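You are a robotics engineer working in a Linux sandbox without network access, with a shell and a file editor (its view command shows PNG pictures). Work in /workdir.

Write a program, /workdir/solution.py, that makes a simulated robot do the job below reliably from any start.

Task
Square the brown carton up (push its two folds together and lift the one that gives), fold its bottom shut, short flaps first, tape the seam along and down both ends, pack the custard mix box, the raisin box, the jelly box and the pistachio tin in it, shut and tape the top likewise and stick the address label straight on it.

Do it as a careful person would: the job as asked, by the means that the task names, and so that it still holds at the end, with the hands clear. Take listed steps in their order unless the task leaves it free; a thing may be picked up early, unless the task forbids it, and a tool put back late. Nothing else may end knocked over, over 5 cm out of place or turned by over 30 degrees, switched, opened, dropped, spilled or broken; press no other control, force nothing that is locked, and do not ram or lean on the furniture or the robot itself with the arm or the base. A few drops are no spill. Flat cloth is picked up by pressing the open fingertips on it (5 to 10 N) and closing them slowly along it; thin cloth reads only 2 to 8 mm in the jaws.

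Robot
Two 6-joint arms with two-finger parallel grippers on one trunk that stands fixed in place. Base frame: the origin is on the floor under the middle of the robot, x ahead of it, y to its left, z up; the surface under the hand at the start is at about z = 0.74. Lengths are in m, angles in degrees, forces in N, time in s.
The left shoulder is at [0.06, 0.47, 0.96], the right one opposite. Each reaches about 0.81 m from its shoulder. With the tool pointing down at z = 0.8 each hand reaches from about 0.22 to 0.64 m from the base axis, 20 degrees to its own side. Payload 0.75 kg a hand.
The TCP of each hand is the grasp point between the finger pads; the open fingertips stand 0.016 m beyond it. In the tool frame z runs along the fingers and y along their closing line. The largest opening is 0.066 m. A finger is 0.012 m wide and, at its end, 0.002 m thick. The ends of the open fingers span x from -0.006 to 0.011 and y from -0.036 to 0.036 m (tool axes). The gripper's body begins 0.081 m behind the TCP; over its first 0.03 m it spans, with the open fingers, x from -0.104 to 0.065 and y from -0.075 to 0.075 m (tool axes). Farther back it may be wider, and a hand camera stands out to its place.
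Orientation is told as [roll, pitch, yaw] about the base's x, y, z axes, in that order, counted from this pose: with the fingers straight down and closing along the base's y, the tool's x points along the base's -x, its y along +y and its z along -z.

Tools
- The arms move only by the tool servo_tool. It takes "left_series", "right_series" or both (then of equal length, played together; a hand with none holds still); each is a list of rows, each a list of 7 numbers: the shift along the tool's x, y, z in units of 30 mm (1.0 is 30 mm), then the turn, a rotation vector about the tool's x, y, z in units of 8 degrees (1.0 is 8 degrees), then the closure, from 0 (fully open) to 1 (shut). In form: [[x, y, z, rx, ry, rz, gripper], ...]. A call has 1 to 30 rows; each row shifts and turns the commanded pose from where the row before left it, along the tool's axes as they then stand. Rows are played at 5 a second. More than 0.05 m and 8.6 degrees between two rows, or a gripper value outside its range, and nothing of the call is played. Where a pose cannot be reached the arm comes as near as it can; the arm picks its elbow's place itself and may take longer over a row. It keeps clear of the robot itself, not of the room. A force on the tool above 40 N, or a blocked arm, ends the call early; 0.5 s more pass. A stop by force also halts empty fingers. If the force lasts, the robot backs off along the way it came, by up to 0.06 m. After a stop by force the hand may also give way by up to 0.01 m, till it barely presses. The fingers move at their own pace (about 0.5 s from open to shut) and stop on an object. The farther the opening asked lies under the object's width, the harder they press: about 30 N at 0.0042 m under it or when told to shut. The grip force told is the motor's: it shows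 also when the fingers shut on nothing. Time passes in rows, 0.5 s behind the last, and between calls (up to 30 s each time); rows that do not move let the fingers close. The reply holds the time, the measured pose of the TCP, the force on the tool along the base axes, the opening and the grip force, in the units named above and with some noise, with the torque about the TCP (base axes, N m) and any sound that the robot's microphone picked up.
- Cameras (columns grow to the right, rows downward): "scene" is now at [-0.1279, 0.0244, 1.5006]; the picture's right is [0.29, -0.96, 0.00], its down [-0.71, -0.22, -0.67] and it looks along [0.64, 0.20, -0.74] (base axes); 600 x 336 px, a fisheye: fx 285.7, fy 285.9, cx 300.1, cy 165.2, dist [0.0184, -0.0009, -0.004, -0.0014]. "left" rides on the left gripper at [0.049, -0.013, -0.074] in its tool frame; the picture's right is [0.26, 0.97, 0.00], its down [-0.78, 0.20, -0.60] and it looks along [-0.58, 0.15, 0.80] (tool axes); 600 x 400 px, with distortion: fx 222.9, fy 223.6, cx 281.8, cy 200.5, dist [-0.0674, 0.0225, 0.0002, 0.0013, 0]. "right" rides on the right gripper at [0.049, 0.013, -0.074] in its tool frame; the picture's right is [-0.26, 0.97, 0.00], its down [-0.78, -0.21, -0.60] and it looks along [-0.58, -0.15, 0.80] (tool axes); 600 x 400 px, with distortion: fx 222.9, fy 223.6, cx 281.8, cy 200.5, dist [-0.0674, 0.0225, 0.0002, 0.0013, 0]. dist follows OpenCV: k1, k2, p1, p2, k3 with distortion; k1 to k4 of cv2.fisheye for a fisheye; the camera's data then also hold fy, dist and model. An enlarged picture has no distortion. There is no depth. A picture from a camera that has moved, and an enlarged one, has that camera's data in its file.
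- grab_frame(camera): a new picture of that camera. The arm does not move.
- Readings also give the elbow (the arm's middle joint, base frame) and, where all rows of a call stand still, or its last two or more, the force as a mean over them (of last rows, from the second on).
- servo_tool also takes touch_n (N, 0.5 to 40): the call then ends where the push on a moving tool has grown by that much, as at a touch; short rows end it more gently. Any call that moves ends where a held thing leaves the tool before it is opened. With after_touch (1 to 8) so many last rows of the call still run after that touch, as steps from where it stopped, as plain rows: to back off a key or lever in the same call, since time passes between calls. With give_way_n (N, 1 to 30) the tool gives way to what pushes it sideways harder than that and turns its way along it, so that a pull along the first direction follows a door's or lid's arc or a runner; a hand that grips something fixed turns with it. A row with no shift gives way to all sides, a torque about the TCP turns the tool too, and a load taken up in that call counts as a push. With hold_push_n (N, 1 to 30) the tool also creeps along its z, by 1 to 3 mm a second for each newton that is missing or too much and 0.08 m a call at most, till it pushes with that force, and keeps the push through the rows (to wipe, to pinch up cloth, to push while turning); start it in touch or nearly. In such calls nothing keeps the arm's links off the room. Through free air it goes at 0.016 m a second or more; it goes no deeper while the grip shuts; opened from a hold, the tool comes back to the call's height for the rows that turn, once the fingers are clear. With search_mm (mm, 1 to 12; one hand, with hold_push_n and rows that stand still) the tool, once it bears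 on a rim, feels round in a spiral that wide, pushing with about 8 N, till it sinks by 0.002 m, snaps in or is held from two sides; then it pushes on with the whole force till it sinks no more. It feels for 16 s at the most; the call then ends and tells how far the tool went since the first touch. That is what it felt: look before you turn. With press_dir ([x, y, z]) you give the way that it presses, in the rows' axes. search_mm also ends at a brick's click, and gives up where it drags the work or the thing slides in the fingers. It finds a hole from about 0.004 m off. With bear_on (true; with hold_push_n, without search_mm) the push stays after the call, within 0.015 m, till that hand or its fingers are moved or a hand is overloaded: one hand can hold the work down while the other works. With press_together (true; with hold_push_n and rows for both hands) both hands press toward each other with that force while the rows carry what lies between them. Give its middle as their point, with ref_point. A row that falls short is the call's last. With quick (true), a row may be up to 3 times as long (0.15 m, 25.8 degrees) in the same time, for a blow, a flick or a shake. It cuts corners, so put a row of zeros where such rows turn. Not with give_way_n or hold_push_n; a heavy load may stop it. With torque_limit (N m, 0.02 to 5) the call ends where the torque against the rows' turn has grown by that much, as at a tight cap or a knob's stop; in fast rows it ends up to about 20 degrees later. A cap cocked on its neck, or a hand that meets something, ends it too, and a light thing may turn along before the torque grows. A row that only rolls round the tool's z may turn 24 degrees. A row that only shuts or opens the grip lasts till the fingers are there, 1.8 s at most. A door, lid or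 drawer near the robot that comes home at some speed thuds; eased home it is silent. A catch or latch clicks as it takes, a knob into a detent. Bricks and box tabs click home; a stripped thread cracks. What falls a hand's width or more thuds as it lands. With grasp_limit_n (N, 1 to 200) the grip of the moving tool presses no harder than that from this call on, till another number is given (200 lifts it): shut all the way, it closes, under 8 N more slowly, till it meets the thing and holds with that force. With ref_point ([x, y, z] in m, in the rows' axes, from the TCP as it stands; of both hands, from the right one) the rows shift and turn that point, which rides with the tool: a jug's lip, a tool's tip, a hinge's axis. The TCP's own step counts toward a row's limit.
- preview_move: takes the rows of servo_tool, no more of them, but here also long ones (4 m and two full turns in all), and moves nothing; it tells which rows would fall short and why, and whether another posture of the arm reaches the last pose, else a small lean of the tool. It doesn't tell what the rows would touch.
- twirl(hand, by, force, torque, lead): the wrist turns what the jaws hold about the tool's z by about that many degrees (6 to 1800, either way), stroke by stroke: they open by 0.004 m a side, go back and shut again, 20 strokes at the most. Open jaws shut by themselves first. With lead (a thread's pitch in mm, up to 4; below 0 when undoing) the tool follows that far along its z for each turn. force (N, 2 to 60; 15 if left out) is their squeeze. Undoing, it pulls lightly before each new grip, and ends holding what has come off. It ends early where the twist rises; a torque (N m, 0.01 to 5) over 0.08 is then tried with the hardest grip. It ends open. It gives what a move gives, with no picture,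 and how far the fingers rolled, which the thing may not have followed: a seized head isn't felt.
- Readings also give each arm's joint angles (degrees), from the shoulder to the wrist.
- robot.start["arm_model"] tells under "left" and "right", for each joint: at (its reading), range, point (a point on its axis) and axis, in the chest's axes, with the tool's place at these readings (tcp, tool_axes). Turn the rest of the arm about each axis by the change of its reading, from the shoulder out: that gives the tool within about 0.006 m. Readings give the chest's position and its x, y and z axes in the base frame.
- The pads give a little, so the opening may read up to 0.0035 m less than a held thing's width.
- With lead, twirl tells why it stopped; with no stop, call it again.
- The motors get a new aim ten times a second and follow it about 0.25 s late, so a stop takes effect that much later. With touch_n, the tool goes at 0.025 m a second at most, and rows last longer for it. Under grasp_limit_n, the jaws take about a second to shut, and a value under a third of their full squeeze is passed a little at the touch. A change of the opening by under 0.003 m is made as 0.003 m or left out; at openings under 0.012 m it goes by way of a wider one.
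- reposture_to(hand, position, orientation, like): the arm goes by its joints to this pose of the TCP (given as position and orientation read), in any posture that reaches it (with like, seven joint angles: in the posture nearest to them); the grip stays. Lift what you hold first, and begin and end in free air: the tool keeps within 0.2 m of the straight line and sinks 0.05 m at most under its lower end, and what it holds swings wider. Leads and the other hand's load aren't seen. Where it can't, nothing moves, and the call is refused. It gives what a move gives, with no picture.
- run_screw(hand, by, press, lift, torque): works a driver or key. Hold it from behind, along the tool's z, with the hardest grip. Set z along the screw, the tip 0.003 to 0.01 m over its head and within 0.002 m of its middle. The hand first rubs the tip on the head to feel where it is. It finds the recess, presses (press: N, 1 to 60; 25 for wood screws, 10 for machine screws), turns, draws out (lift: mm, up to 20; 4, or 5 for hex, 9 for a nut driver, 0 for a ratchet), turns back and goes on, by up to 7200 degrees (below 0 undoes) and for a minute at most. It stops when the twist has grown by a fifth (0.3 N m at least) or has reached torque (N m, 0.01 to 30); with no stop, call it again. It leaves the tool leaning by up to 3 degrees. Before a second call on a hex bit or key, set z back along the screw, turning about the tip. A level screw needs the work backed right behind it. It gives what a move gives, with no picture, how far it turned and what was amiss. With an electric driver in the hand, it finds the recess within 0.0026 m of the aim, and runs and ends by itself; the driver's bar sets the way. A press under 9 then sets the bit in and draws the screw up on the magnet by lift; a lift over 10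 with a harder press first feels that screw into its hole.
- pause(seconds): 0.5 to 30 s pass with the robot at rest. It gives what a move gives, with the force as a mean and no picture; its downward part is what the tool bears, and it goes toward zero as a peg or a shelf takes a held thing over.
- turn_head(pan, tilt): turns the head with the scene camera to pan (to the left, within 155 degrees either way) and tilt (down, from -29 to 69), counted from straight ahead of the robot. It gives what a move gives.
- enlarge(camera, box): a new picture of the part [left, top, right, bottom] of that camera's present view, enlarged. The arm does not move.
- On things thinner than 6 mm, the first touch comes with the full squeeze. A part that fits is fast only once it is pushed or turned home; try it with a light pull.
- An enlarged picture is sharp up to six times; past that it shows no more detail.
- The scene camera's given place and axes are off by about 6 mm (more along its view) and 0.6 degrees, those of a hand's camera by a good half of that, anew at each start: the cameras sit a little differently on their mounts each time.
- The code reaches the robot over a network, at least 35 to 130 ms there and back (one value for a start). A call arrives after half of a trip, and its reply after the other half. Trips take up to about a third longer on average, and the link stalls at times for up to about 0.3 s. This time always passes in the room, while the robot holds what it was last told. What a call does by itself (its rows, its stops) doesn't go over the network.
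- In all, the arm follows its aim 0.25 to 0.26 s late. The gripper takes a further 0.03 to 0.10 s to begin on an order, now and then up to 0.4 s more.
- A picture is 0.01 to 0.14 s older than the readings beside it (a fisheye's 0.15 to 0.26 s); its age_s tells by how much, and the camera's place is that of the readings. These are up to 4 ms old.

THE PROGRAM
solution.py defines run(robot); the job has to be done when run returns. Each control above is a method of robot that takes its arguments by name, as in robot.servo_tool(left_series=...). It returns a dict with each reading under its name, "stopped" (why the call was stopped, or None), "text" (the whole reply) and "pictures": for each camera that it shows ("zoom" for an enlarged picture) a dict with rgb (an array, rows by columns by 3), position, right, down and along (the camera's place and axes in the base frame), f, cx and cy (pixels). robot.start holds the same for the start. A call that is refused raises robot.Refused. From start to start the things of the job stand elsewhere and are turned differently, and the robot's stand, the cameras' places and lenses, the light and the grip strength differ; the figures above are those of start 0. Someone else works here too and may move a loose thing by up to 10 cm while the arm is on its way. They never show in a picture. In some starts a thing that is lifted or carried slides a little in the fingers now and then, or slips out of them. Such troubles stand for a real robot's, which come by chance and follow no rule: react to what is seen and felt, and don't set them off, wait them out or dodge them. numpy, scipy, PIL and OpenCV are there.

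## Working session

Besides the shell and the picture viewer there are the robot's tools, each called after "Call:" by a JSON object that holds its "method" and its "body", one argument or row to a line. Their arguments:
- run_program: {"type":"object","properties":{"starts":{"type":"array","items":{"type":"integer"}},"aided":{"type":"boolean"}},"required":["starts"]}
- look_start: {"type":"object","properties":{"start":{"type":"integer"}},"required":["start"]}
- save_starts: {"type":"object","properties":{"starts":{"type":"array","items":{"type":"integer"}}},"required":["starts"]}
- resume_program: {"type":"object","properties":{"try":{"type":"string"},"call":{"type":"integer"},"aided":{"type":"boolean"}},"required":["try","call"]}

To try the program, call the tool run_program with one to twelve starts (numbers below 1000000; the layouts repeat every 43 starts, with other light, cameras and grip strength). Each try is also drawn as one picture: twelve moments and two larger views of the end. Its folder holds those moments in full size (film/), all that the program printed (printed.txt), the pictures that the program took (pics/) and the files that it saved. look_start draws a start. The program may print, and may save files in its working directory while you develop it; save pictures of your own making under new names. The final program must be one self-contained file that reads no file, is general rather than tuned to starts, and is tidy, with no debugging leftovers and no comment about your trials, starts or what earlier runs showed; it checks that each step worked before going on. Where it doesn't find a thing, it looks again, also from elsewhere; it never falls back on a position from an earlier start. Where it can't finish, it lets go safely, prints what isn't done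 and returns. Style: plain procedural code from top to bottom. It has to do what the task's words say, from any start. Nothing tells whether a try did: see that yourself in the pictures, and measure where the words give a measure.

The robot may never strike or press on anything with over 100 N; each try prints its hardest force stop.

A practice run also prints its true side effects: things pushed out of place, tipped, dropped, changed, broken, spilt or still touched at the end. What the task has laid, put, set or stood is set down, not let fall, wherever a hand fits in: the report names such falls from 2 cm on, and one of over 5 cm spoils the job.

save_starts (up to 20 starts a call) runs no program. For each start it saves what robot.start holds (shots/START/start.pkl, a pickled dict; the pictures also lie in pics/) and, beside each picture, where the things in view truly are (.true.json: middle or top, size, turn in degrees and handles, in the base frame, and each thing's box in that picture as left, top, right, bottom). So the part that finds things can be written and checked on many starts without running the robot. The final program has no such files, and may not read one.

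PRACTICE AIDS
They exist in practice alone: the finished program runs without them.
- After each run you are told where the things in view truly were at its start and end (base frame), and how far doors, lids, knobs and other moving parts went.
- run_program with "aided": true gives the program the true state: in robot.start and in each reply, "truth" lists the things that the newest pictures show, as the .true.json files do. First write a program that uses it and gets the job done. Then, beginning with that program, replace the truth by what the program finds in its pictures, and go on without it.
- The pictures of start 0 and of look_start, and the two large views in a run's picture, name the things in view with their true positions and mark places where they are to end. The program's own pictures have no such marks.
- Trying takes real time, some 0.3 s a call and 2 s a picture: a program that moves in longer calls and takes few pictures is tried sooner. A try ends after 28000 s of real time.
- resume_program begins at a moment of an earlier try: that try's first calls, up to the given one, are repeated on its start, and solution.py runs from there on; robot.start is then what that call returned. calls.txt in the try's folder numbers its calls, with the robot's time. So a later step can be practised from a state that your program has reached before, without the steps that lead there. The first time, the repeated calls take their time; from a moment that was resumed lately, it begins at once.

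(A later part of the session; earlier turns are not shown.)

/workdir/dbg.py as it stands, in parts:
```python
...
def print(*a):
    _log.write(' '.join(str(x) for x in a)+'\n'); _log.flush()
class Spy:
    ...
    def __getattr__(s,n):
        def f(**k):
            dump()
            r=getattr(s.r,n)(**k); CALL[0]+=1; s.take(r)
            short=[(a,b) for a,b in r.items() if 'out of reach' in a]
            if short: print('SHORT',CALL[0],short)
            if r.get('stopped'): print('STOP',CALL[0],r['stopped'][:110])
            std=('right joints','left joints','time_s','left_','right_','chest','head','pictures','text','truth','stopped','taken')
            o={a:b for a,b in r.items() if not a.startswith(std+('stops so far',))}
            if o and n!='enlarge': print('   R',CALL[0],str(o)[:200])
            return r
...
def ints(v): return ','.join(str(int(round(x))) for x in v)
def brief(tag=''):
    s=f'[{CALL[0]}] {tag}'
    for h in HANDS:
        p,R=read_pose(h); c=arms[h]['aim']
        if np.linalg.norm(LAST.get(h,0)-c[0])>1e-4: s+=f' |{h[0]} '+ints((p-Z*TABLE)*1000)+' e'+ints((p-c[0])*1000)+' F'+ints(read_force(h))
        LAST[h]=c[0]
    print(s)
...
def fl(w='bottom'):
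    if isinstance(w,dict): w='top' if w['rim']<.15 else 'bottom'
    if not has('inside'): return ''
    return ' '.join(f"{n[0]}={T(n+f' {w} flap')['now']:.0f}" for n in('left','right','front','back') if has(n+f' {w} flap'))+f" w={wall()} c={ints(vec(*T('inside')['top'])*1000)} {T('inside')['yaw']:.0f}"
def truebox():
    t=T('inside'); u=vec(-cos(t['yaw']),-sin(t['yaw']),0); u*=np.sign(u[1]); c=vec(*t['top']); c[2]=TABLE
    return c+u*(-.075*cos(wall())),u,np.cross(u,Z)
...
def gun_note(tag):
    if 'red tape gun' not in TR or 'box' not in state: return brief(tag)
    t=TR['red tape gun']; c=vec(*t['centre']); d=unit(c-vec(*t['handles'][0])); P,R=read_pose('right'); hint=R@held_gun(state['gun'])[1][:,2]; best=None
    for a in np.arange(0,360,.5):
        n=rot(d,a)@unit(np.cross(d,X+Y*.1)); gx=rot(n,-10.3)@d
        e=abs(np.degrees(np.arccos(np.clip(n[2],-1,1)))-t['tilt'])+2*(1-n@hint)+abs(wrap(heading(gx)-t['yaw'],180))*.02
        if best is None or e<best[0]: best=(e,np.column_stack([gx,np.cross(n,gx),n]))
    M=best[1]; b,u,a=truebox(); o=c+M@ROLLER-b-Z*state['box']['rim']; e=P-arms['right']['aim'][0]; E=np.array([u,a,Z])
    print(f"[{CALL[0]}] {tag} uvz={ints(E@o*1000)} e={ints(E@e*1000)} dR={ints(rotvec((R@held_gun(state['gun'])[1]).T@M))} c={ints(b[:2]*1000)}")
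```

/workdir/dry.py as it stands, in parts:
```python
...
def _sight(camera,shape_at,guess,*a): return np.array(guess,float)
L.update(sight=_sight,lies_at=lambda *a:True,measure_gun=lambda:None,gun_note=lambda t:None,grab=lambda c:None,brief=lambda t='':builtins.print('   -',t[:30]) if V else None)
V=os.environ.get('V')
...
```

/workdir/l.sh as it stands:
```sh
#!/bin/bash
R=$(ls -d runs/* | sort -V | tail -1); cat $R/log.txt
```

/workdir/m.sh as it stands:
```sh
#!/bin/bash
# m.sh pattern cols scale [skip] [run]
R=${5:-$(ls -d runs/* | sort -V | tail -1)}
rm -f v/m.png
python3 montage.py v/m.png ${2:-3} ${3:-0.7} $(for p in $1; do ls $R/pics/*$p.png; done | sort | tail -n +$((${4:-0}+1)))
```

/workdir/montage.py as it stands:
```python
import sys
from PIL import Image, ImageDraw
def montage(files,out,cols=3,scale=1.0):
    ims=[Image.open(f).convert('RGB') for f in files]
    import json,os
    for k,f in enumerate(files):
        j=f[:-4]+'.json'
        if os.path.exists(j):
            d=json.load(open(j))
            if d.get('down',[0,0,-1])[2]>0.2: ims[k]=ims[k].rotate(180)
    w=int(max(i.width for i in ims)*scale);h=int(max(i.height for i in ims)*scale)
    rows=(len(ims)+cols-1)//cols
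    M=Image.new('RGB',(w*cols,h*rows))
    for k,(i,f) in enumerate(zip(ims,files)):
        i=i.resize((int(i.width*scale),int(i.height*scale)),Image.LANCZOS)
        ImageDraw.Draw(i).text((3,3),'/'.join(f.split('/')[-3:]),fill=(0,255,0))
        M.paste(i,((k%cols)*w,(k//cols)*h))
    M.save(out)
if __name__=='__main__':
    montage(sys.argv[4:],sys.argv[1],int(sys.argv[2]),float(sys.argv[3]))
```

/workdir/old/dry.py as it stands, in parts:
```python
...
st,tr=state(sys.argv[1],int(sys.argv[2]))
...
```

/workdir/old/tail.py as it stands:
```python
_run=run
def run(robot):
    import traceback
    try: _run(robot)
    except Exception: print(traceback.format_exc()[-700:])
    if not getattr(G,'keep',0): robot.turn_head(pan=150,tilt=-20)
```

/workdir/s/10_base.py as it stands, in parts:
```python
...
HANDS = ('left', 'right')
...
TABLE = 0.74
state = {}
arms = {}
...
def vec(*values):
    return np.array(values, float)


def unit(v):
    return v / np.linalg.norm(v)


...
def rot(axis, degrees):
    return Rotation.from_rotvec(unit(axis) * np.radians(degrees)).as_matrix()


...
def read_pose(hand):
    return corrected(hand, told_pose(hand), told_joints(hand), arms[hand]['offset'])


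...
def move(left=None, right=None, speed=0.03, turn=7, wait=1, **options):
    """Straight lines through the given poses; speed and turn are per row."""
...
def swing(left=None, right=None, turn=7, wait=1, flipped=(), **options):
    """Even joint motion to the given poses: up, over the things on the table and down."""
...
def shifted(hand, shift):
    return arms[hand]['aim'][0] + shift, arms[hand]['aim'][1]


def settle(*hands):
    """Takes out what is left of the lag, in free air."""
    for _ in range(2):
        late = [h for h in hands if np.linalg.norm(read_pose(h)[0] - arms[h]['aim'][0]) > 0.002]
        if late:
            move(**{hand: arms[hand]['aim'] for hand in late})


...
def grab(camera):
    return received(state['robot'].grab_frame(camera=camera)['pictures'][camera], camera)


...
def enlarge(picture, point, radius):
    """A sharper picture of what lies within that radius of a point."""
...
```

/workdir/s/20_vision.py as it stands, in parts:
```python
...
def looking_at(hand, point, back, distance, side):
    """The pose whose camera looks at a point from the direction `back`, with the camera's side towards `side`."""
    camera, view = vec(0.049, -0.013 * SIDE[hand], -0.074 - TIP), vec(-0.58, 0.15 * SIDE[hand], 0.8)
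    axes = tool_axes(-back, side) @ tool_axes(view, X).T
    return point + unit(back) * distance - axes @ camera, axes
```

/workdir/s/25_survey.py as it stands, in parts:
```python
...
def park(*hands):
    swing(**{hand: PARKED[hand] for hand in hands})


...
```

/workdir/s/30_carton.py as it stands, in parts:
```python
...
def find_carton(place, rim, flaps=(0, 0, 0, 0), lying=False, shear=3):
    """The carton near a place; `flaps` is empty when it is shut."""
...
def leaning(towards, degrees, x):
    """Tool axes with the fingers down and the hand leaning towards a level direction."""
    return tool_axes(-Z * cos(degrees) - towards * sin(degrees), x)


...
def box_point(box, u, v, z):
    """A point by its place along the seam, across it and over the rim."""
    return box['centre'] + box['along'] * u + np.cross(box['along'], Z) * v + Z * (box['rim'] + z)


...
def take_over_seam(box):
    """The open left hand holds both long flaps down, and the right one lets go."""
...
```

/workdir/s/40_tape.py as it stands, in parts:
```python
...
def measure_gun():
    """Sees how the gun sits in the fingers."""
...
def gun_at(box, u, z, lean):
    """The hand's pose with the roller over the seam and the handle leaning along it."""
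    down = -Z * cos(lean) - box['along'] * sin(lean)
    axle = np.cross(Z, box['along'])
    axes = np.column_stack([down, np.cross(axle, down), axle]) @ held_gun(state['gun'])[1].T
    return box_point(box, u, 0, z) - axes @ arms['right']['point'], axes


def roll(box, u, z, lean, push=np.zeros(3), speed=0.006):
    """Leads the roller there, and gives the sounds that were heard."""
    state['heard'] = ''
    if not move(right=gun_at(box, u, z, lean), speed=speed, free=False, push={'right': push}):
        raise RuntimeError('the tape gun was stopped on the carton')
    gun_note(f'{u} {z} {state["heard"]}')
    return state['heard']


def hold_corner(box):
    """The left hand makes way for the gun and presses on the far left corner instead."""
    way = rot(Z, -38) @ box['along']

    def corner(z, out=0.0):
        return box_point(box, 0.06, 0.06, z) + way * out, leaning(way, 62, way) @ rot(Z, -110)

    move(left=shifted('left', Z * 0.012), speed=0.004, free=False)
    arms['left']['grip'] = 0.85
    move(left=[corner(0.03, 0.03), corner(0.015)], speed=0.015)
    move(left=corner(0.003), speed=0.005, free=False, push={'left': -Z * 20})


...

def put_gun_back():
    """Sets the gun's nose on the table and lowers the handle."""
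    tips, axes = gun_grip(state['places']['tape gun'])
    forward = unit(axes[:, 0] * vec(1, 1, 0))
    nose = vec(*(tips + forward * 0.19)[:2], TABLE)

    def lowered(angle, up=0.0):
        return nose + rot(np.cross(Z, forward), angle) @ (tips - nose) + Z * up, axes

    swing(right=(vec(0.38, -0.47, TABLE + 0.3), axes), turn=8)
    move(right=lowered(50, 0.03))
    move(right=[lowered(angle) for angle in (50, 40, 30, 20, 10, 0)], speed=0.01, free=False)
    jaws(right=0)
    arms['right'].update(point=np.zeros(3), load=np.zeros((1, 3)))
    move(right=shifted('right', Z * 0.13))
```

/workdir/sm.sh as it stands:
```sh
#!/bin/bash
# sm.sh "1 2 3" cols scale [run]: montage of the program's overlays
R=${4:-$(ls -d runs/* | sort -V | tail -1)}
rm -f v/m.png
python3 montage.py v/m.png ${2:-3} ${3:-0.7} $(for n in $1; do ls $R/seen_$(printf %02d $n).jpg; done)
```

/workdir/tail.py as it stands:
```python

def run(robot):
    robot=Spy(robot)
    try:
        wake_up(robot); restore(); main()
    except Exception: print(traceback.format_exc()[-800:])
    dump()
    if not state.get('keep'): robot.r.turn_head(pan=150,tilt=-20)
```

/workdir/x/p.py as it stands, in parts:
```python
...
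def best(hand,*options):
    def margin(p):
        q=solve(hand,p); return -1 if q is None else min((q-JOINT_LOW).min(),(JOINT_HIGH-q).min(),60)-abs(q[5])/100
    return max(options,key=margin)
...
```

View /workdir/v/m.png

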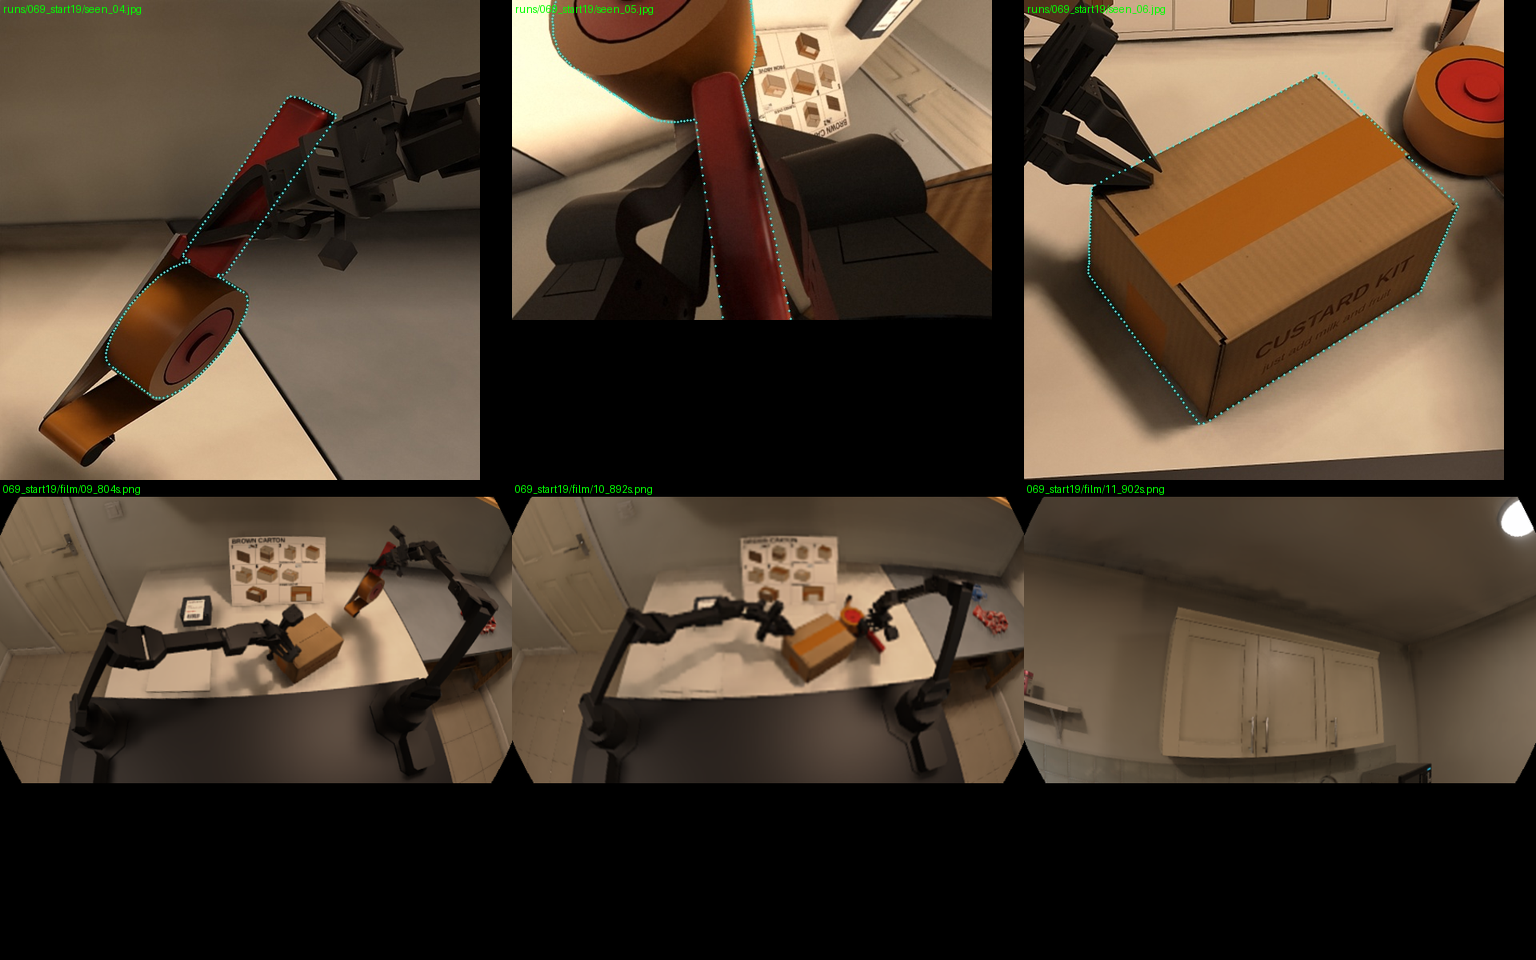

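```bash
cd /workdir && python3 - <<'EOF'
s=open('s/40_tape.py').read()
a=s.index('def roll('); b=s.index('def put_gun_back(')
s=s[:a]+'''def roller_place(box):
    """Where the roller is: along the seam, across it and over the rim."""
    tips, axes = read_pose('right')
    offset = tips + axes @ arms['right']['point'] - box_point(box, 0, 0, 0)
    return vec(offset @ box['along'], offset @ np.cross(box['along'], Z), offset[2])


def roll(box, u, z, lean, push=np.zeros(3), speed=0.006):
    """Leads the roller there, steering it back to the seam, and gives the sounds that were heard."""
    state['heard'] = ''
    tips, axes = gun_at(box, u, z, lean)
    if not move(right=(tips + np.cross(box['along'], Z) * state['steer'], axes), speed=speed, free=False, push={'right': push}):
        raise RuntimeError('the tape gun was stopped on the carton')
    state['steer'] = np.clip(state['steer'] - 0.5 * roller_place(box)[1], -0.01, 0.01)
    gun_note(f'{u} {z} {state["heard"][:4]} {ints(roller_place(box)*1000)} L{ints(read_pose("left")[0]*1000)}')
    return state['heard']


def hold_corner(box):
    """The left hand makes way for the gun and presses on the far left corner instead."""
    way = rot(Z, -38) @ box['along']

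    def corner(z, out=0.0):
        return box_point(box, 0.06, 0.06, z) + way * out, leaning(way, 62, way) @ rot(Z, -110)

    back_off('left', 0.018)
    arms['left']['grip'] = 1.0
    move(left=[corner(0.03, 0.03), corner(0.015)], speed=0.015)
    move(left=corner(0.004), speed=0.005, free=False, push={'left': -Z * HOLD})


def back_off(hand, distance):
    """Takes the load off the fingertips and draws them back."""
    move(**{hand: arms[hand]['aim']}, free=False)
    move(**{hand: shifted(hand, unit(Z * 0.5 - arms[hand]['aim'][1][:, 2]) * distance)}, speed=0.006, free=False)


def tape_right_end(box):
    along = box['along']
    move(right=(vec(0.38, -0.47, TABLE + 0.3), arms['right']['aim'][1]))
    swing(right=gun_at(box, -0.21, 0.03, -20), turn=8, wait=3)
    measure_gun()
    gun_note('hang')
    move(right=gun_at(box, -0.14, -0.046, -35), speed=0.02)
    settle('right')
    state['steer'] = 0.0
    roll(box, -0.122, -0.046, -35, along * 3, 0.005)
    for force in (5, 7, 9, 11):
        roll(box, -0.122, -0.046, -35, along * force, 0.005)
        if 'rip' in roll(box, -0.122, -0.025, -35, along * force, 0.005):
            break
    else:
        raise RuntimeError('the tape does not stick to the right end')
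    for u, z, lean, push in ((-0.122, 0, -35, along * force), (-0.118, 0.016, -30, along * 4), (-0.112, 0.028, -22, along),
                             (-0.1, 0.026, -15, 0 * Z), (-0.1, 0.015, -10, -Z * 8),
                             (-0.07, 0.015, -5, along - Z * 8), (-0.03, 0.015, 0, along - Z * 8)):
        roll(box, u, z, lean, push)


def tape_left_end(box):
    along = box['along']
    for u, z, lean, push in ((0.02, 0.015, 20, -Z * 8), (0.06, 0.015, 35, -Z * 8), (0.085, 0.015, 45, -Z * 7),
                             (0.108, 0.012, 50, -Z * 4), (0.124, -0.004, 52, -Z * 2)):
        roll(box, u, z, lean, push)
    z = -0.012
    while roller_place(box)[2] > -0.008 and z > -0.04:
        roll(box, 0.126, z, 52)
        z -= 0.006
    lag = z + 0.006 - roller_place(box)[2] if z < -0.012 else 0.0
    for force in (5, 7, 9, 11, 13):
        roll(box, 0.122, lag - 0.012, 52, -along * force, 0.004)
        if 'rip' in roll(box, 0.122, lag - 0.028, 52, -along * force, 0.004):
            break
    else:
        raise RuntimeError('the tape does not stick to the left end')
    z = lag - 0.028 + np.clip(-0.052 - roller_place(box)[2], -0.035, 0)
    roll(box, 0.122, z, 52, -along * force, 0.004)
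    if not any('snap' in roll(box, 0.122, z, lean, -along * 5, 0.004) for lean in (40, 28, 18, 8)):
        raise RuntimeError('the tape is not cut')
    roll(box, 0.15, -0.04, 35)
    move(right=[gun_at(box, 0.17, 0.04, 20), gun_at(box, 0.1, 0.1, 0), gun_at(box, -0.2, 0.1, -10)], speed=0.02)


'''+s[b:]
open('s/40_tape.py','w').write(s)
s=open('dbg.py').read()
s=s.replace("std=('right joints'","std=('heard','right joints'").replace("""uvz={ints(E@o*1000)} e={ints(E@e*1000)} dR""","""true={ints(E@o*1000)} dR""")
s=s.replace("    M=best[1]; b,u,a=truebox();","    M=best[1]; b,u,a=truebox();")
open('dbg.py','w').write(s)
EOF
cat > x/a.py <<'EOF'
GAP=.021; HOLD=11
def main():
    box=state['box']; state['steer']=0.
    hold_corner(box); tape_left_end(box); put_gun_back()
    back_off('left',.05); brief('off'); arms['left']['busy']=False; park(*HANDS)
    box=state['box']=find_carton(box['place'],.113,()); print(fl('top'))
EOF
./b.py k,a 69 66
```

```text
resume 069_start19 387
```

Call:
{"method": "resume_program", "body": {
  "try": "069_start19",
  "call": 387,
  "aided": true
}}

```text
start 19: the program ran to its end; ended at 875 s after 21 calls; force stops 0; side effects: kit carton front top is still touched; kit gun is still touched; picture: runs/070_start19/film.png
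truly, at the start (base frame, m): brown carton middle [0.397, -0.025, 0.742], turned -90.0 degrees; custard mix box middle [0.288, 0.195, 0.771], turned -87.0 degrees; brown carton inside top [0.35, -0.025, 0.818], turned -90.0 degrees; raisin box middle [0.398, 0.19, 0.765], turned -87.0 degrees; jelly box middle [0.398, 0.31, 0.764], turned -3.0 degrees; pistachio tin middle [0.288, 0.32, 0.771], turned -90.0 degrees; address label middle [0.572, 0.2, 0.815], turned -90.0 degrees; brown carton left bottom flap middle [0.31, 0.005, 0.748], turned to 0.0 degrees (shut 90.0, open 0.0); brown carton front bottom flap middle [0.306, -0.025, 0.742], turned to 0.0 degrees (shut 90.0, open 0.0); brown carton left wall middle [0.397, 0.005, 0.748], turned to 2.0 degrees (shut 90.0, open 0.0); brown carton back bottom flap middle [0.306, -0.175, 0.751], turned to 0.0 degrees (shut 90.0, open 0.0); brown carton back wall middle [0.397, -0.175, 0.751], turned to 178.0 degrees (shut 90.0, open 0.0); brown carton left top flap middle [0.485, 0.005, 0.748], turned to 0.0 degrees (shut 90.0, open 0.0); brown carton front top flap middle [0.489, -0.025, 0.742], turned to 0.0 degrees (shut 90.0, open 0.0); brown carton back top flap middle [0.489, -0.175, 0.751], turned to 0.0 degrees (shut 90.0, open 0.0); goods board middle [0.348, 0.25, 0.745], turned -90.0 degrees
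truly, at the end (base frame, m): brown carton middle [0.44, -0.181, 0.795], turned -61.0 degrees; address label middle [0.572, 0.2, 0.815], turned -90.0 degrees; red tape gun middle [0.28, -0.053, 0.945], turned -67.0 degrees; brown carton left wall middle [0.32, -0.125, 0.795], turned to 90.0 degrees (shut 90.0, open 0.0); goods board middle [0.348, 0.25, 0.745], turned -90.0 degrees; carton leaflet middle [0.748, -0.16, 0.873], turned -90.0 degrees; label feeder middle [0.598, 0.2, 0.777], turned -90.0 degrees
truly, parts that move: brown carton left bottom flap turns from 90 (shut) to 0 (open) degrees: 0 at the start, 0 to 0 on the way, 0 at the end; brown carton front bottom flap turns from 90 (shut) to 0 (open) degrees: 0 at the start, 0 to 0 on the way, 0 at the end; brown carton left wall turns from 90 (shut) to 0 (open) degrees: 2 at the start, 2 to 90.1 on the way, 90 at the end; brown carton back bottom flap turns from 90 (shut) to 0 (open) degrees: 0 at the start, 0 to 90 on the way, 90 at the end; brown carton back wall turns from 90 (shut) to 0 (open) degrees: 178 at the start, 89.9 to 178 on the way, 90 at the end; brown carton left top flap turns from 90 (shut) to 0 (open) degrees: 0 at the start, 0 to 96.7 on the way, 89.9 at the end; brown carton front top flap turns from 90 (shut) to 0 (open) degrees: 0 at the start, -19.9 to 90.3 on the way, 90.2 at the end; brown carton back top flap turns from 90 (shut) to 0 (open) degrees: 0 at the start, -29 to 90.3 on the way, 90.2 at the end
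```

```bash
cd /workdir && ./l.sh | cut -c1-190; ./sm.sh 1 1 1
```

```text
[5] 0.02 0.015 rip, 23,-1,15 L396,-131,849 true=28,-6,12 dR=0,-1,0 c=372,-218
[6] 0.06 0.015 rip, 66,2,15 L396,-131,849 true=70,-3,12 dR=-2,0,0 c=372,-218
[7] 0.085 0.015 rip 90,4,14 L396,-131,849 true=94,-2,11 dR=1,-1,0 c=372,-218
[8] 0.108 0.012  119,1,5 L396,-131,849 true=122,-5,2 dR=0,-1,0 c=372,-218
[9] 0.124 -0.004  132,1,-6 L396,-131,849 true=136,-5,-10 dR=0,-1,0 c=372,-218
[10] 0.126 -0.012  132,2,-9 L396,-131,849 true=137,-4,-13 dR=0,-1,0 c=372,-218
[11] 0.122 -0.015099265149781197  115,1,-13 L396,-131,849 true=120,-3,-18 dR=0,0,-1 c=372,-218
[12] 0.122 -0.031099265149781195  115,0,-23 L396,-131,849 true=119,-6,-28 dR=0,-1,0 c=372,-218
[13] 0.122 -0.015099265149781197  112,-1,-11 L396,-131,849 true=120,-6,-19 dR=0,0,-2 c=372,-218
[14] 0.122 -0.031099265149781195  112,-1,-21 L396,-131,849 true=121,-6,-30 dR=0,0,-2 c=372,-218
[15] 0.122 -0.015099265149781197 rip 107,0,-9 L396,-131,849 true=120,-5,-23 dR=-1,0,-4 c=372,-218
[16] 0.122 -0.031099265149781195  106,1,-18 L396,-131,849 true=121,-6,-34 dR=0,-1,-5 c=372,-218
[17] 0.122 -0.015099265149781197  103,0,-9 L396,-131,849 true=121,-7,-27 dR=-1,-1,-6 c=372,-218
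[18] 0.122 -0.031099265149781195  103,1,-19 L396,-132,849 true=120,-5,-36 dR=-1,-1,-6 c=372,-218
[19] 0.122 -0.015099265149781197  102,0,-8 L396,-132,849 true=120,-6,-25 dR=1,-1,-6 c=372,-218
[20] 0.122 -0.031099265149781195  99,0,-18 L396,-132,849 true=121,-7,-39 dR=4,-2,-8 c=372,-218
Traceback (most recent call last):
  File "solution.py", line 1412, in run
    wake_up(robot); restore(); main()
                               ~~~~^^
  File "solution.py", line 1402, in main
    hold_corner(box); tape_left_end(box); put_gun_back()
                      ~~~~~~~~~~~~~^^^^^
  File "solution.py", line 1202, in tape_left_end
    raise RuntimeError('the tape does not stick to the left end')
RuntimeError: the tape does not stick to the left end

ls: cannot access 'runs/070_start19/seen_01.jpg': No such file or directory
Traceback (most recent call last):
  File "/workdir/montage.py", line 20, in <module>
    montage(sys.argv[4:],sys.argv[1],int(sys.argv[2]),float(sys.argv[3]))
    ~~~~~~~^^^^^^^^^^^^^^^^^^^^^^^^^^^^^^^^^^^^^^^^^^^^^^^^^^^^^^^^^^^^^^
  File "/workdir/montage.py", line 11, in montage
    w=int(max(i.width for i in ims)*scale);h=int(max(i.height for i in ims)*scale)
          ~~~^^^^^^^^^^^^^^^^^^^^^^
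ValueError: max() iterable argument is empty
```

```bash
cd /workdir && python3 - <<'EOF'
s=open('s/40_tape.py').read()
a=s.index('    z = -0.012\n'); b=s.index('    roll(box, 0.15, -0.04, 35)')
s=s[:a]+'''    top = next((z for z in (-0.012, -0.018, -0.024, -0.03) if roll(box, 0.126, z, 52) is not None and roller_place(box)[2] < -0.005), -0.03)
    rips = 0
    for force in (9, 11, 13):
        rips += (roll(box, 0.122, top, 52, -along * force, 0.004) + roll(box, 0.122, top - 0.04, 52, -along * force, 0.004)).count('rip')
        if rips > 1:
            break
    else:
        raise RuntimeError('the tape does not stick to the left end')
    if not any('snap' in roll(box, 0.122, top - 0.04, lean, -along * 5, 0.004) for lean in (40, 28, 18, 8)):
        raise RuntimeError('the tape is not cut')
'''+s[b:]
s=s.replace('''{state["heard"][:4]}''','''{state["heard"]}''')
open('s/40_tape.py','w').write(s)
EOF
./b.py k,a 69 66
```

```text
resume 069_start19 387
```

Call:
{"method": "resume_program", "body": {
  "try": "069_start19",
  "call": 387,
  "aided": true
}}

```text
start 19: the program ran to its end; ended at 901 s after 28 calls; force stops 0; side effects: none; picture: runs/071_start19/film.png
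truly, at the start (base frame, m): brown carton middle [0.397, -0.025, 0.742], turned -90.0 degrees; custard mix box middle [0.288, 0.195, 0.771], turned -87.0 degrees; brown carton inside top [0.35, -0.025, 0.818], turned -90.0 degrees; raisin box middle [0.398, 0.19, 0.765], turned -87.0 degrees; jelly box middle [0.398, 0.31, 0.764], turned -3.0 degrees; pistachio tin middle [0.288, 0.32, 0.771], turned -90.0 degrees; address label middle [0.572, 0.2, 0.815], turned -90.0 degrees; brown carton left bottom flap middle [0.31, 0.005, 0.748], turned to 0.0 degrees (shut 90.0, open 0.0); brown carton front bottom flap middle [0.306, -0.025, 0.742], turned to 0.0 degrees (shut 90.0, open 0.0); brown carton left wall middle [0.397, 0.005, 0.748], turned to 2.0 degrees (shut 90.0, open 0.0); brown carton back bottom flap middle [0.306, -0.175, 0.751], turned to 0.0 degrees (shut 90.0, open 0.0); brown carton back wall middle [0.397, -0.175, 0.751], turned to 178.0 degrees (shut 90.0, open 0.0); brown carton left top flap middle [0.485, 0.005, 0.748], turned to 0.0 degrees (shut 90.0, open 0.0); brown carton front top flap middle [0.489, -0.025, 0.742], turned to 0.0 degrees (shut 90.0, open 0.0); brown carton back top flap middle [0.489, -0.175, 0.751], turned to 0.0 degrees (shut 90.0, open 0.0); goods board middle [0.348, 0.25, 0.745], turned -90.0 degrees
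truly, at the end (base frame, m): brown carton middle [0.441, -0.136, 0.795], turned -61.0 degrees; red tape gun middle [0.483, -0.424, 0.769], turned 17.0 degrees
truly, parts that move: brown carton left bottom flap turns from 90 (shut) to 0 (open) degrees: 0 at the start, 0 to 0 on the way, 0 at the end; brown carton front bottom flap turns from 90 (shut) to 0 (open) degrees: 0 at the start, 0 to 0 on the way, 0 at the end; brown carton left wall turns from 90 (shut) to 0 (open) degrees: 2 at the start, 2 to 90.1 on the way, 90.1 at the end; brown carton back bottom flap turns from 90 (shut) to 0 (open) degrees: 0 at the start, 0 to 0 on the way, 0 at the end; brown carton back wall turns from 90 (shut) to 0 (open) degrees: 178 at the start, 89.9 to 178 on the way, 89.9 at the end; brown carton left top flap turns from 90 (shut) to 0 (open) degrees: 0 at the start, 0 to 90 on the way, 89.8 at the end; brown carton front top flap turns from 90 (shut) to 0 (open) degrees: 0 at the start, 0 to 90.3 on the way, 90.2 at the end; brown carton back top flap turns from 90 (shut) to 0 (open) degrees: 0 at the start, 0 to 90.3 on the way, 90.2 at the end
```

```bash
cd /workdir && ./l.sh | cut -c1-190; ./sm.sh 1 1 1
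```

```text
[5] 0.02 0.015 rip, rip, rip 23,-1,15 L395,-131,849 true=29,-6,12 dR=1,-1,0 c=372,-218
[6] 0.06 0.015 rip, rip, rip 66,2,15 L395,-131,849 true=70,-4,12 dR=0,-1,0 c=372,-218
[7] 0.085 0.015 rip 91,4,14 L395,-132,849 true=93,0,11 dR=0,0,1 c=372,-218
[8] 0.108 0.012  119,2,6 L395,-132,849 true=124,-4,1 dR=0,-1,0 c=372,-218
[9] 0.124 -0.004  132,1,-6 L395,-131,849 true=137,-5,-11 dR=0,-1,0 c=372,-218
[10] 0.126 -0.012  133,2,-9 L395,-131,849 true=136,-4,-13 dR=0,-1,0 c=372,-218
[11] 0.122 -0.012 rip 109,1,-8 L395,-131,849 true=121,-3,-20 dR=0,0,-4 c=372,-218
[12] 0.122 -0.052000000000000005 rip, rip 107,1,-40 L395,-132,849 true=121,-6,-54 dR=-1,-1,-5 c=372,-218
[13] 0.122 -0.052000000000000005 snap, rip, snap 106,-1,-46 L395,-132,849 true=123,-8,-58 dR=0,-1,-5 c=372,-218
[14] 0.15 -0.04  152,0,-38 L395,-132,849 true=172,-5,-49 dR=-1,0,-5 c=372,-218
[23] off |l 399,-96,132 e0,4,-19 F6,-6,-6 |r 446,-455,145 e2,2,5 F2,-1,-2
[27] seen 1 scene 373,-173 [119.   -1.6] 0.82 124
l=90 r=90 f=90 b=90 w=90.1 c=372,-218,748 -61
```

View /workdir/v/m.png

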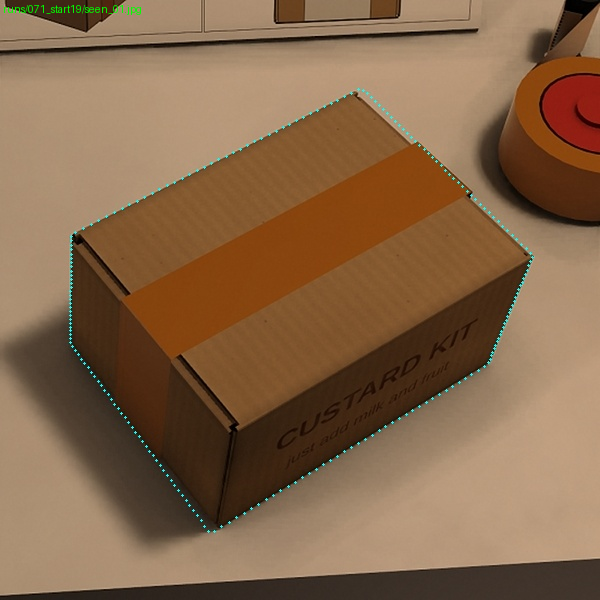

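```bash
cd /workdir && python3 - <<'EOF'
s=open('s/40_tape.py').read()
s=s.replace("way = rot(Z, -38) @","way = rot(Z, WAY) @").replace("leaning(way, 62, way) @ rot(Z, -110)","leaning(way, LEAN, way) @ rot(Z, ROLL)").replace("arms['left']['grip'] = 1.0\n    move(left=[corner","arms['left']['grip'] = 0.8\n    move(left=[corner")
open('s/40_tape.py','w').write(s)
EOF
cat > x/b.py <<'EOF'
import os
GAP=.021; HOLD=11; WAY,LEAN,ROLL,RIM,CX,CY,H=map(float,os.environ['P'].split())
def main():
    box=state['box']=dict(centre=vec(CX,CY,TABLE),along=rot(Z,H)@X,rim=RIM); state['steer']=0.; state['heap']=(box['centre'],.17,RIM)
    swing(right=gun_at(box,-.03,.015,0)); take_over_seam.__globals__['move'](left=(box_point(box,.07,0,.003),leaning(box['along'],42,box['along'])))
    hold_corner(box); tape_left_end(box)
EOF
./b.py k,b 69 66 >/dev/null; for st in ".11 .372 -.218 119" ".181 .367 -.19 124"; do for p in "-38 62 0" "-45 62 0" "-38 55 0" "-30 55 0" "-38 62 -25" "-38 62 25" "-38 62 -180"; do echo "$st | $p: $(P="$p $st" python3 dry.py | awk 'NR>0' | grep -o "GAP.*)\|cannot.*\|SING left.*\|LOW.*\|'left'.*)" | sort | head -3 | tr '\n' ' ' | cut -c1-150)"; done; done
```

```text
.11 .372 -.218 119 | -38 62 0: GAP((0.01), 'rail', 'gun') GAP((0.011), 'rail', 'gun') GAP((0.014), 'rail', 'gun') 
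.11 .372 -.218 119 | -45 62 0: GAP((0.022), 'rail', 'gun') GAP((0.023), 'rail', 'gun') 
.11 .372 -.218 119 | -38 55 0: GAP((0.004), 'rail', 'gun') GAP((0.007), 'rail', 'gun') GAP((0.008), 'rail', 'gun') 
.11 .372 -.218 119 | -30 55 0: GAP((0.0), 'rail', 'gun') GAP((0.002), 'rail', 'gun') GAP((0.002), 'rail', 'gun') 
.11 .372 -.218 119 | -38 62 -25: GAP((0.01), 'rail', 'gun') GAP((0.011), 'rail', 'gun') GAP((0.014), 'rail', 'gun') 
.11 .372 -.218 119 | -38 62 25: GAP((0.005), 'mount', 'gun') GAP((0.009), 'mount', 'gun') GAP((0.014), 'mount', 'gun') 
.11 .372 -.218 119 | -38 62 -180: GAP((0.01), 'rail', 'gun') GAP((0.011), 'rail', 'gun') GAP((0.014), 'rail', 'gun') 
.181 .367 -.19 124 | -38 62 0: 'left', 'cam') GAP((0.012), 'rail', 'gun') GAP((0.012), 'rail', 'gun') 
.181 .367 -.19 124 | -45 62 0: 'left', 'cam') GAP((0.024), 'rail', 'gun') GAP((0.024), 'rail', 'gun') 
.181 .367 -.19 124 | -38 55 0: 'left', 'cam') GAP((0.005), 'rail', 'gun') GAP((0.009), 'rail', 'gun') 
.181 .367 -.19 124 | -30 55 0: 'left', 'cam') GAP((0.002), 'rail', 'gun') GAP((0.002), 'rail', 'gun') 
.181 .367 -.19 124 | -38 62 -25: 'left', 'cam') GAP((0.011), 'rail', 'gun') GAP((0.012), 'rail', 'gun') 
.181 .367 -.19 124 | -38 62 25: 'left', 'cam') GAP((0.006), 'mount', 'gun') GAP((0.01), 'mount', 'gun') 
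.181 .367 -.19 124 | -38 62 -180: 'left', 'cam') GAP((0.012), 'rail', 'gun') GAP((0.012), 'rail', 'gun') 
```

```bash
cd /workdir && sed -i 's/rot(Z, WAY)/rot(Z, -47)/; s/leaning(way, LEAN, way) @ rot(Z, ROLL)/leaning(way, 62, way)/; s/-Z \* HOLD/-Z * 12/' s/40_tape.py && ./b.py k,a 69 66 && V=1 python3 dry.py | head -6
```

```text
resume 069_start19 387
1 {'l': '67 46 63 -10 27 18'} 
2 {'l': '67 43 66 -10 27 18'} 
3 {'l': '46 59 47 67 56 -89'}  JUMP 25
4 {'l': '47 63 48 66 56 -91'} 
5 {'r': '62 -5 107 -42 57 42'} 
6 {'r': '76 11 93 -52 73 49'} 
```

Call:
{"method": "resume_program", "body": {
  "try": "069_start19",
  "call": 387,
  "aided": true
}}

```text
start 19: the program ran to its end; ended at 900 s after 28 calls; force stops 0; side effects: none; picture: runs/072_start19/film.png
truly, at the start (base frame, m): brown carton middle [0.397, -0.025, 0.742], turned -90.0 degrees; custard mix box middle [0.288, 0.195, 0.771], turned -87.0 degrees; brown carton inside top [0.35, -0.025, 0.818], turned -90.0 degrees; raisin box middle [0.398, 0.19, 0.765], turned -87.0 degrees; jelly box middle [0.398, 0.31, 0.764], turned -3.0 degrees; pistachio tin middle [0.288, 0.32, 0.771], turned -90.0 degrees; address label middle [0.572, 0.2, 0.815], turned -90.0 degrees; brown carton left bottom flap middle [0.31, 0.005, 0.748], turned to 0.0 degrees (shut 90.0, open 0.0); brown carton front bottom flap middle [0.306, -0.025, 0.742], turned to 0.0 degrees (shut 90.0, open 0.0); brown carton left wall middle [0.397, 0.005, 0.748], turned to 2.0 degrees (shut 90.0, open 0.0); brown carton back bottom flap middle [0.306, -0.175, 0.751], turned to 0.0 degrees (shut 90.0, open 0.0); brown carton back wall middle [0.397, -0.175, 0.751], turned to 178.0 degrees (shut 90.0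, open 0.0); brown carton left top flap middle [0.485, 0.005, 0.748], turned to 0.0 degrees (shut 90.0, open 0.0); brown carton front top flap middle [0.489, -0.025, 0.742], turned to 0.0 degrees (shut 90.0, open 0.0); brown carton back top flap middle [0.489, -0.175, 0.751], turned to 0.0 degrees (shut 90.0, open 0.0); goods board middle [0.348, 0.25, 0.745], turned -90.0 degrees
truly, at the end (base frame, m): brown carton middle [0.439, -0.181, 0.795], turned -61.0 degrees; red tape gun middle [0.484, -0.423, 0.769], turned 17.0 degrees; brown carton right top flap middle [0.405, -0.278, 0.844], turned to 89.9 degrees (shut 90.0, open 0.0); brown carton right wall middle [0.424, -0.311, 0.795], turned to 90.0 degrees (shut 90.0, open 0.0); brown carton back top flap middle [0.338, -0.237, 0.848], turned to 90.2 degrees (shut 90.0, open 0.0); brown carton back wall middle [0.305, -0.255, 0.795], turned to 90.0 degrees (shut 90.0, open 0.0)
truly, parts that move: brown carton left bottom flap turns from 90 (shut) to 0 (open) degrees: 0 at the start, 0 to 0 on the way, 0 at the end; brown carton front bottom flap turns from 90 (shut) to 0 (open) degrees: 0 at the start, 0 to 0 on the way, 0 at the end; brown carton left wall turns from 90 (shut) to 0 (open) degrees: 2 at the start, 2 to 90 on the way, 90 at the end; brown carton back bottom flap turns from 90 (shut) to 0 (open) degrees: 0 at the start, 0 to 0 on the way, 0 at the end; brown carton back wall turns from 90 (shut) to 0 (open) degrees: 178 at the start, 90 to 178 on the way, 90 at the end; brown carton left top flap turns from 90 (shut) to 0 (open) degrees: 0 at the start, 0 to 90 on the way, 89.9 at the end; brown carton front top flap turns from 90 (shut) to 0 (open) degrees: 0 at the start, 0 to 90.3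 on the way, 90.2 at the end; brown carton back top flap turns from 90 (shut) to 0 (open) degrees: 0 at the start, 0 to 90.3 on the way, 90.2 at the end
```

```bash
cd /workdir && ./l.sh | cut -c1-190
```

```text
[5] 0.02 0.015 rip, rip, rip 23,-1,15 L396,-134,857 true=29,-6,12 dR=-1,0,0 c=372,-218
[6] 0.06 0.015 rip, rip 65,2,15 L396,-135,857 true=68,-4,12 dR=-1,0,0 c=372,-218
[7] 0.085 0.015 rip, rip 90,4,15 L396,-135,857 true=94,-2,11 dR=0,-1,0 c=372,-218
[8] 0.108 0.012  119,1,6 L396,-135,857 true=123,-6,2 dR=0,-1,0 c=372,-218
[9] 0.124 -0.004  132,1,-6 L396,-135,857 true=136,-5,-10 dR=0,-1,0 c=372,-218
[10] 0.126 -0.012  131,3,-10 L396,-135,857 true=135,-3,-15 dR=0,-1,0 c=372,-218
[11] 0.122 -0.012 rip 109,0,-8 L396,-135,857 true=121,-7,-19 dR=-1,-1,-3 c=372,-218
[12] 0.122 -0.052000000000000005 rip, snap, rip 106,0,-40 L396,-135,857 true=120,-6,-54 dR=-1,-1,-5 c=372,-218
[13] 0.122 -0.052000000000000005 snap 106,-1,-46 L396,-135,857 true=122,-7,-58 dR=0,-1,-5 c=372,-218
[14] 0.15 -0.04  152,0,-39 L396,-135,857 true=171,-6,-50 dR=0,-1,-5 c=372,-218
[23] off |l 404,-99,143 e0,2,-8 F8,-7,-3 |r 447,-453,146 e3,3,6 F0,0,-3
[27] seen 1 scene 371,-217 [118.9  -1.8] 0.81 122
l=90 r=90 f=90 b=90 w=90.0 c=372,-218,748 -61
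```

```bash
cd /workdir && python3 - <<'EOF'
s=open('s/40_tape.py').read()
a=s.index('def tape_left_end('); b=s.index('def put_gun_back(')
s=s[:a]+'''def tape_left_end(box):
    along = box['along']
    for u, z, lean, push in ((0.02, 0.015, 20, -Z * 8), (0.06, 0.015, 35, -Z * 8), (0.085, 0.015, 45, -Z * 7),
                             (0.108, 0.012, 52, -Z * 4), (0.124, -0.004, 57, -Z * 2)):
        roll(box, u, z, lean, push)
    for top in (-0.012, -0.018, -0.024, -0.03):
        roll(box, 0.126, top, 59)
        if roller_place(box)[2] < -0.005:
            break
    heard = ''
    for force in (9, 11, 13):
        heard += roll(box, 0.122, top, 59, -along * force, 0.004) + roll(box, 0.122, top - 0.038, 59, -along * force, 0.004)
        if heard.count('rip') > 1:
            break
    else:
        raise RuntimeError('the tape does not stick to the left end')
    if 'snap' not in heard and not any('snap' in roll(box, 0.122, top - 0.03, lean, -along * 5, 0.004) for lean in (46, 38, 28, 18)):
        raise RuntimeError('the tape is not cut')
    roll(box, 0.145, top - 0.02, 42)
    move(right=[gun_at(box, 0.16, 0.04, 25), gun_at(box, 0.1, 0.1, 0), gun_at(box, -0.2, 0.1, -10)], speed=0.02)


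'''+s[b:]
open('s/40_tape.py','w').write(s)
EOF
cat > x/a.py <<'EOF'
def main():
    p=grab('scene'); L=vec(.575,.2,.80); enlarge(p,L,.1); enlarge(p,vec(.72,-.16,.86),.17); tr('label')
    for back,side in ((vec(-.5,.8,.35),Z),(vec(-.85,.45,.12),Z),(vec(-.2,.3,1),X)):
        pose=looking_at('left',L,unit(back),.2,side)
        try: swing(left=pose,wait=3); q=grab('left'); enlarge(q,L,.08)
        except Exception as e: print(e)
EOF
./b.py k,a 72 27; python3 dry.py
```

```text
resume 072_start19 414
Traceback (most recent call last):
  File "/workdir/dry.py", line 70, in <module>
    L['wake_up'](L['Spy'](Mock())); L['restore'](); L['main'](); print('dry ok')
                                                    ~~~~~~~~~^^
  File "<string>", line 1398, in main
  File "<string>", line 377, in enlarge
TypeError: 'NoneType' object is not subscriptable
```

```bash
cd /workdir && sed -i "s/grab=lambda c:None,/grab=lambda c:None,enlarge=lambda *a:None,/" dry.py && sed -i 's/(vec(-.5,.8,.35),Z),(vec(-.85,.45,.12),Z)/(vec(-.3,.9,.2),-Z),(vec(-.85,.45,.1),-Z)/' x/a.py && ./b.py k,a 72 27; V=1 python3 dry.py
```

```text
resume 072_start19 414
1 {'l': '3 39 88 52 58 -100'} 
2 {'l': '21 25 126 140 24 -144'} 
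3 {'l': '32 23 101 -42 26 -91'} 
4 {'l': '33 23 99 -56 26 -87'} 
dry ok
```

Call:
{"method": "resume_program", "body": {
  "try": "072_start19",
  "call": 414,
  "aided": true
}}

```text
start 19: the program ran to its end; ended at 919 s after 14 calls; force stops 0; side effects: none; picture: runs/073_start19/film.png
truly, at the start (base frame, m): brown carton middle [0.397, -0.025, 0.742], turned -90.0 degrees; custard mix box middle [0.288, 0.195, 0.771], turned -87.0 degrees; brown carton inside top [0.35, -0.025, 0.818], turned -90.0 degrees; raisin box middle [0.398, 0.19, 0.765], turned -87.0 degrees; jelly box middle [0.398, 0.31, 0.764], turned -3.0 degrees; pistachio tin middle [0.288, 0.32, 0.771], turned -90.0 degrees; address label middle [0.572, 0.2, 0.815], turned -90.0 degrees; brown carton left bottom flap middle [0.31, 0.005, 0.748], turned to 0.0 degrees (shut 90.0, open 0.0); brown carton front bottom flap middle [0.306, -0.025, 0.742], turned to 0.0 degrees (shut 90.0, open 0.0); brown carton left wall middle [0.397, 0.005, 0.748], turned to 2.0 degrees (shut 90.0, open 0.0); brown carton back bottom flap middle [0.306, -0.175, 0.751], turned to 0.0 degrees (shut 90.0, open 0.0); brown carton back wall middle [0.397, -0.175, 0.751], turned to 178.0 degrees (shut 90.0, open 0.0); brown carton left top flap middle [0.485, 0.005, 0.748], turned to 0.0 degrees (shut 90.0, open 0.0); brown carton front top flap middle [0.489, -0.025, 0.742], turned to 0.0 degrees (shut 90.0, open 0.0); brown carton back top flap middle [0.489, -0.175, 0.751], turned to 0.0 degrees (shut 90.0, open 0.0); goods board middle [0.348, 0.25, 0.745], turned -90.0 degrees
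truly, at the end (base frame, m): brown carton middle [0.439, -0.181, 0.795], turned -61.0 degrees; address label middle [0.572, 0.2, 0.815], turned -90.0 degrees; label feeder middle [0.598, 0.2, 0.777], turned -90.0 degrees; goods board middle [0.348, 0.25, 0.745], turned -90.0 degrees; red tape gun middle [0.484, -0.423, 0.769], turned 17.0 degrees; brown carton right top flap middle [0.405, -0.278, 0.844], turned to 89.9 degrees (shut 90.0, open 0.0); brown carton right wall middle [0.424, -0.311, 0.795], turned to 90.0 degrees (shut 90.0, open 0.0); brown carton back top flap middle [0.338, -0.237, 0.848], turned to 90.2 degrees (shut 90.0, open 0.0); brown carton back wall middle [0.305, -0.255, 0.795], turned to 90.0 degrees (shut 90.0, open 0.0); carton leaflet middle [0.748, -0.16, 0.873], turned -90.0 degrees
truly, parts that move: brown carton left bottom flap turns from 90 (shut) to 0 (open) degrees: 0 at the start, 0 to 0 on the way, 0 at the end; brown carton front bottom flap turns from 90 (shut) to 0 (open) degrees: 0 at the start, 0 to 0 on the way, 0 at the end; brown carton left wall turns from 90 (shut) to 0 (open) degrees: 2 at the start, 2 to 90 on the way, 90 at the end; brown carton back bottom flap turns from 90 (shut) to 0 (open) degrees: 0 at the start, 0 to 0 on the way, 0 at the end; brown carton back wall turns from 90 (shut) to 0 (open) degrees: 178 at the start, 90 to 178 on the way, 90 at the end; brown carton left top flap turns from 90 (shut) to 0 (open) degrees: 0 at the start, 0 to 90 on the way, 89.9 at the end; brown carton front top flap turns from 90 (shut) to 0 (open) degrees: 0 at the start, 0 to 90.3 on the way, 90.2 at the end; brown carton back top flap turns from 90 (shut) to 0 (open) degrees: 0 at the start, 0 to 90.3 on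 the way, 90.2 at the end
```

```bash
cd /workdir && ./l.sh | cut -c1-250; ./m.sh "_zoom" 3 0.95
```

```text
   T {'name': 'address label', 'centre': [0.572, 0.2, 0.815], 'size': [0.076, 0.114, 0.0], 'yaw': -90.0, 'tilt': 0, 'foot_top_z': [0.814, 0.816]}
   T {'name': 'label feeder', 'centre': [0.598, 0.2, 0.777], 'size': [0.12, 0.118, 0.075], 'yaw': -90.0, 'tilt': 0, 'foot_top_z': [0.74, 0.815]}
```

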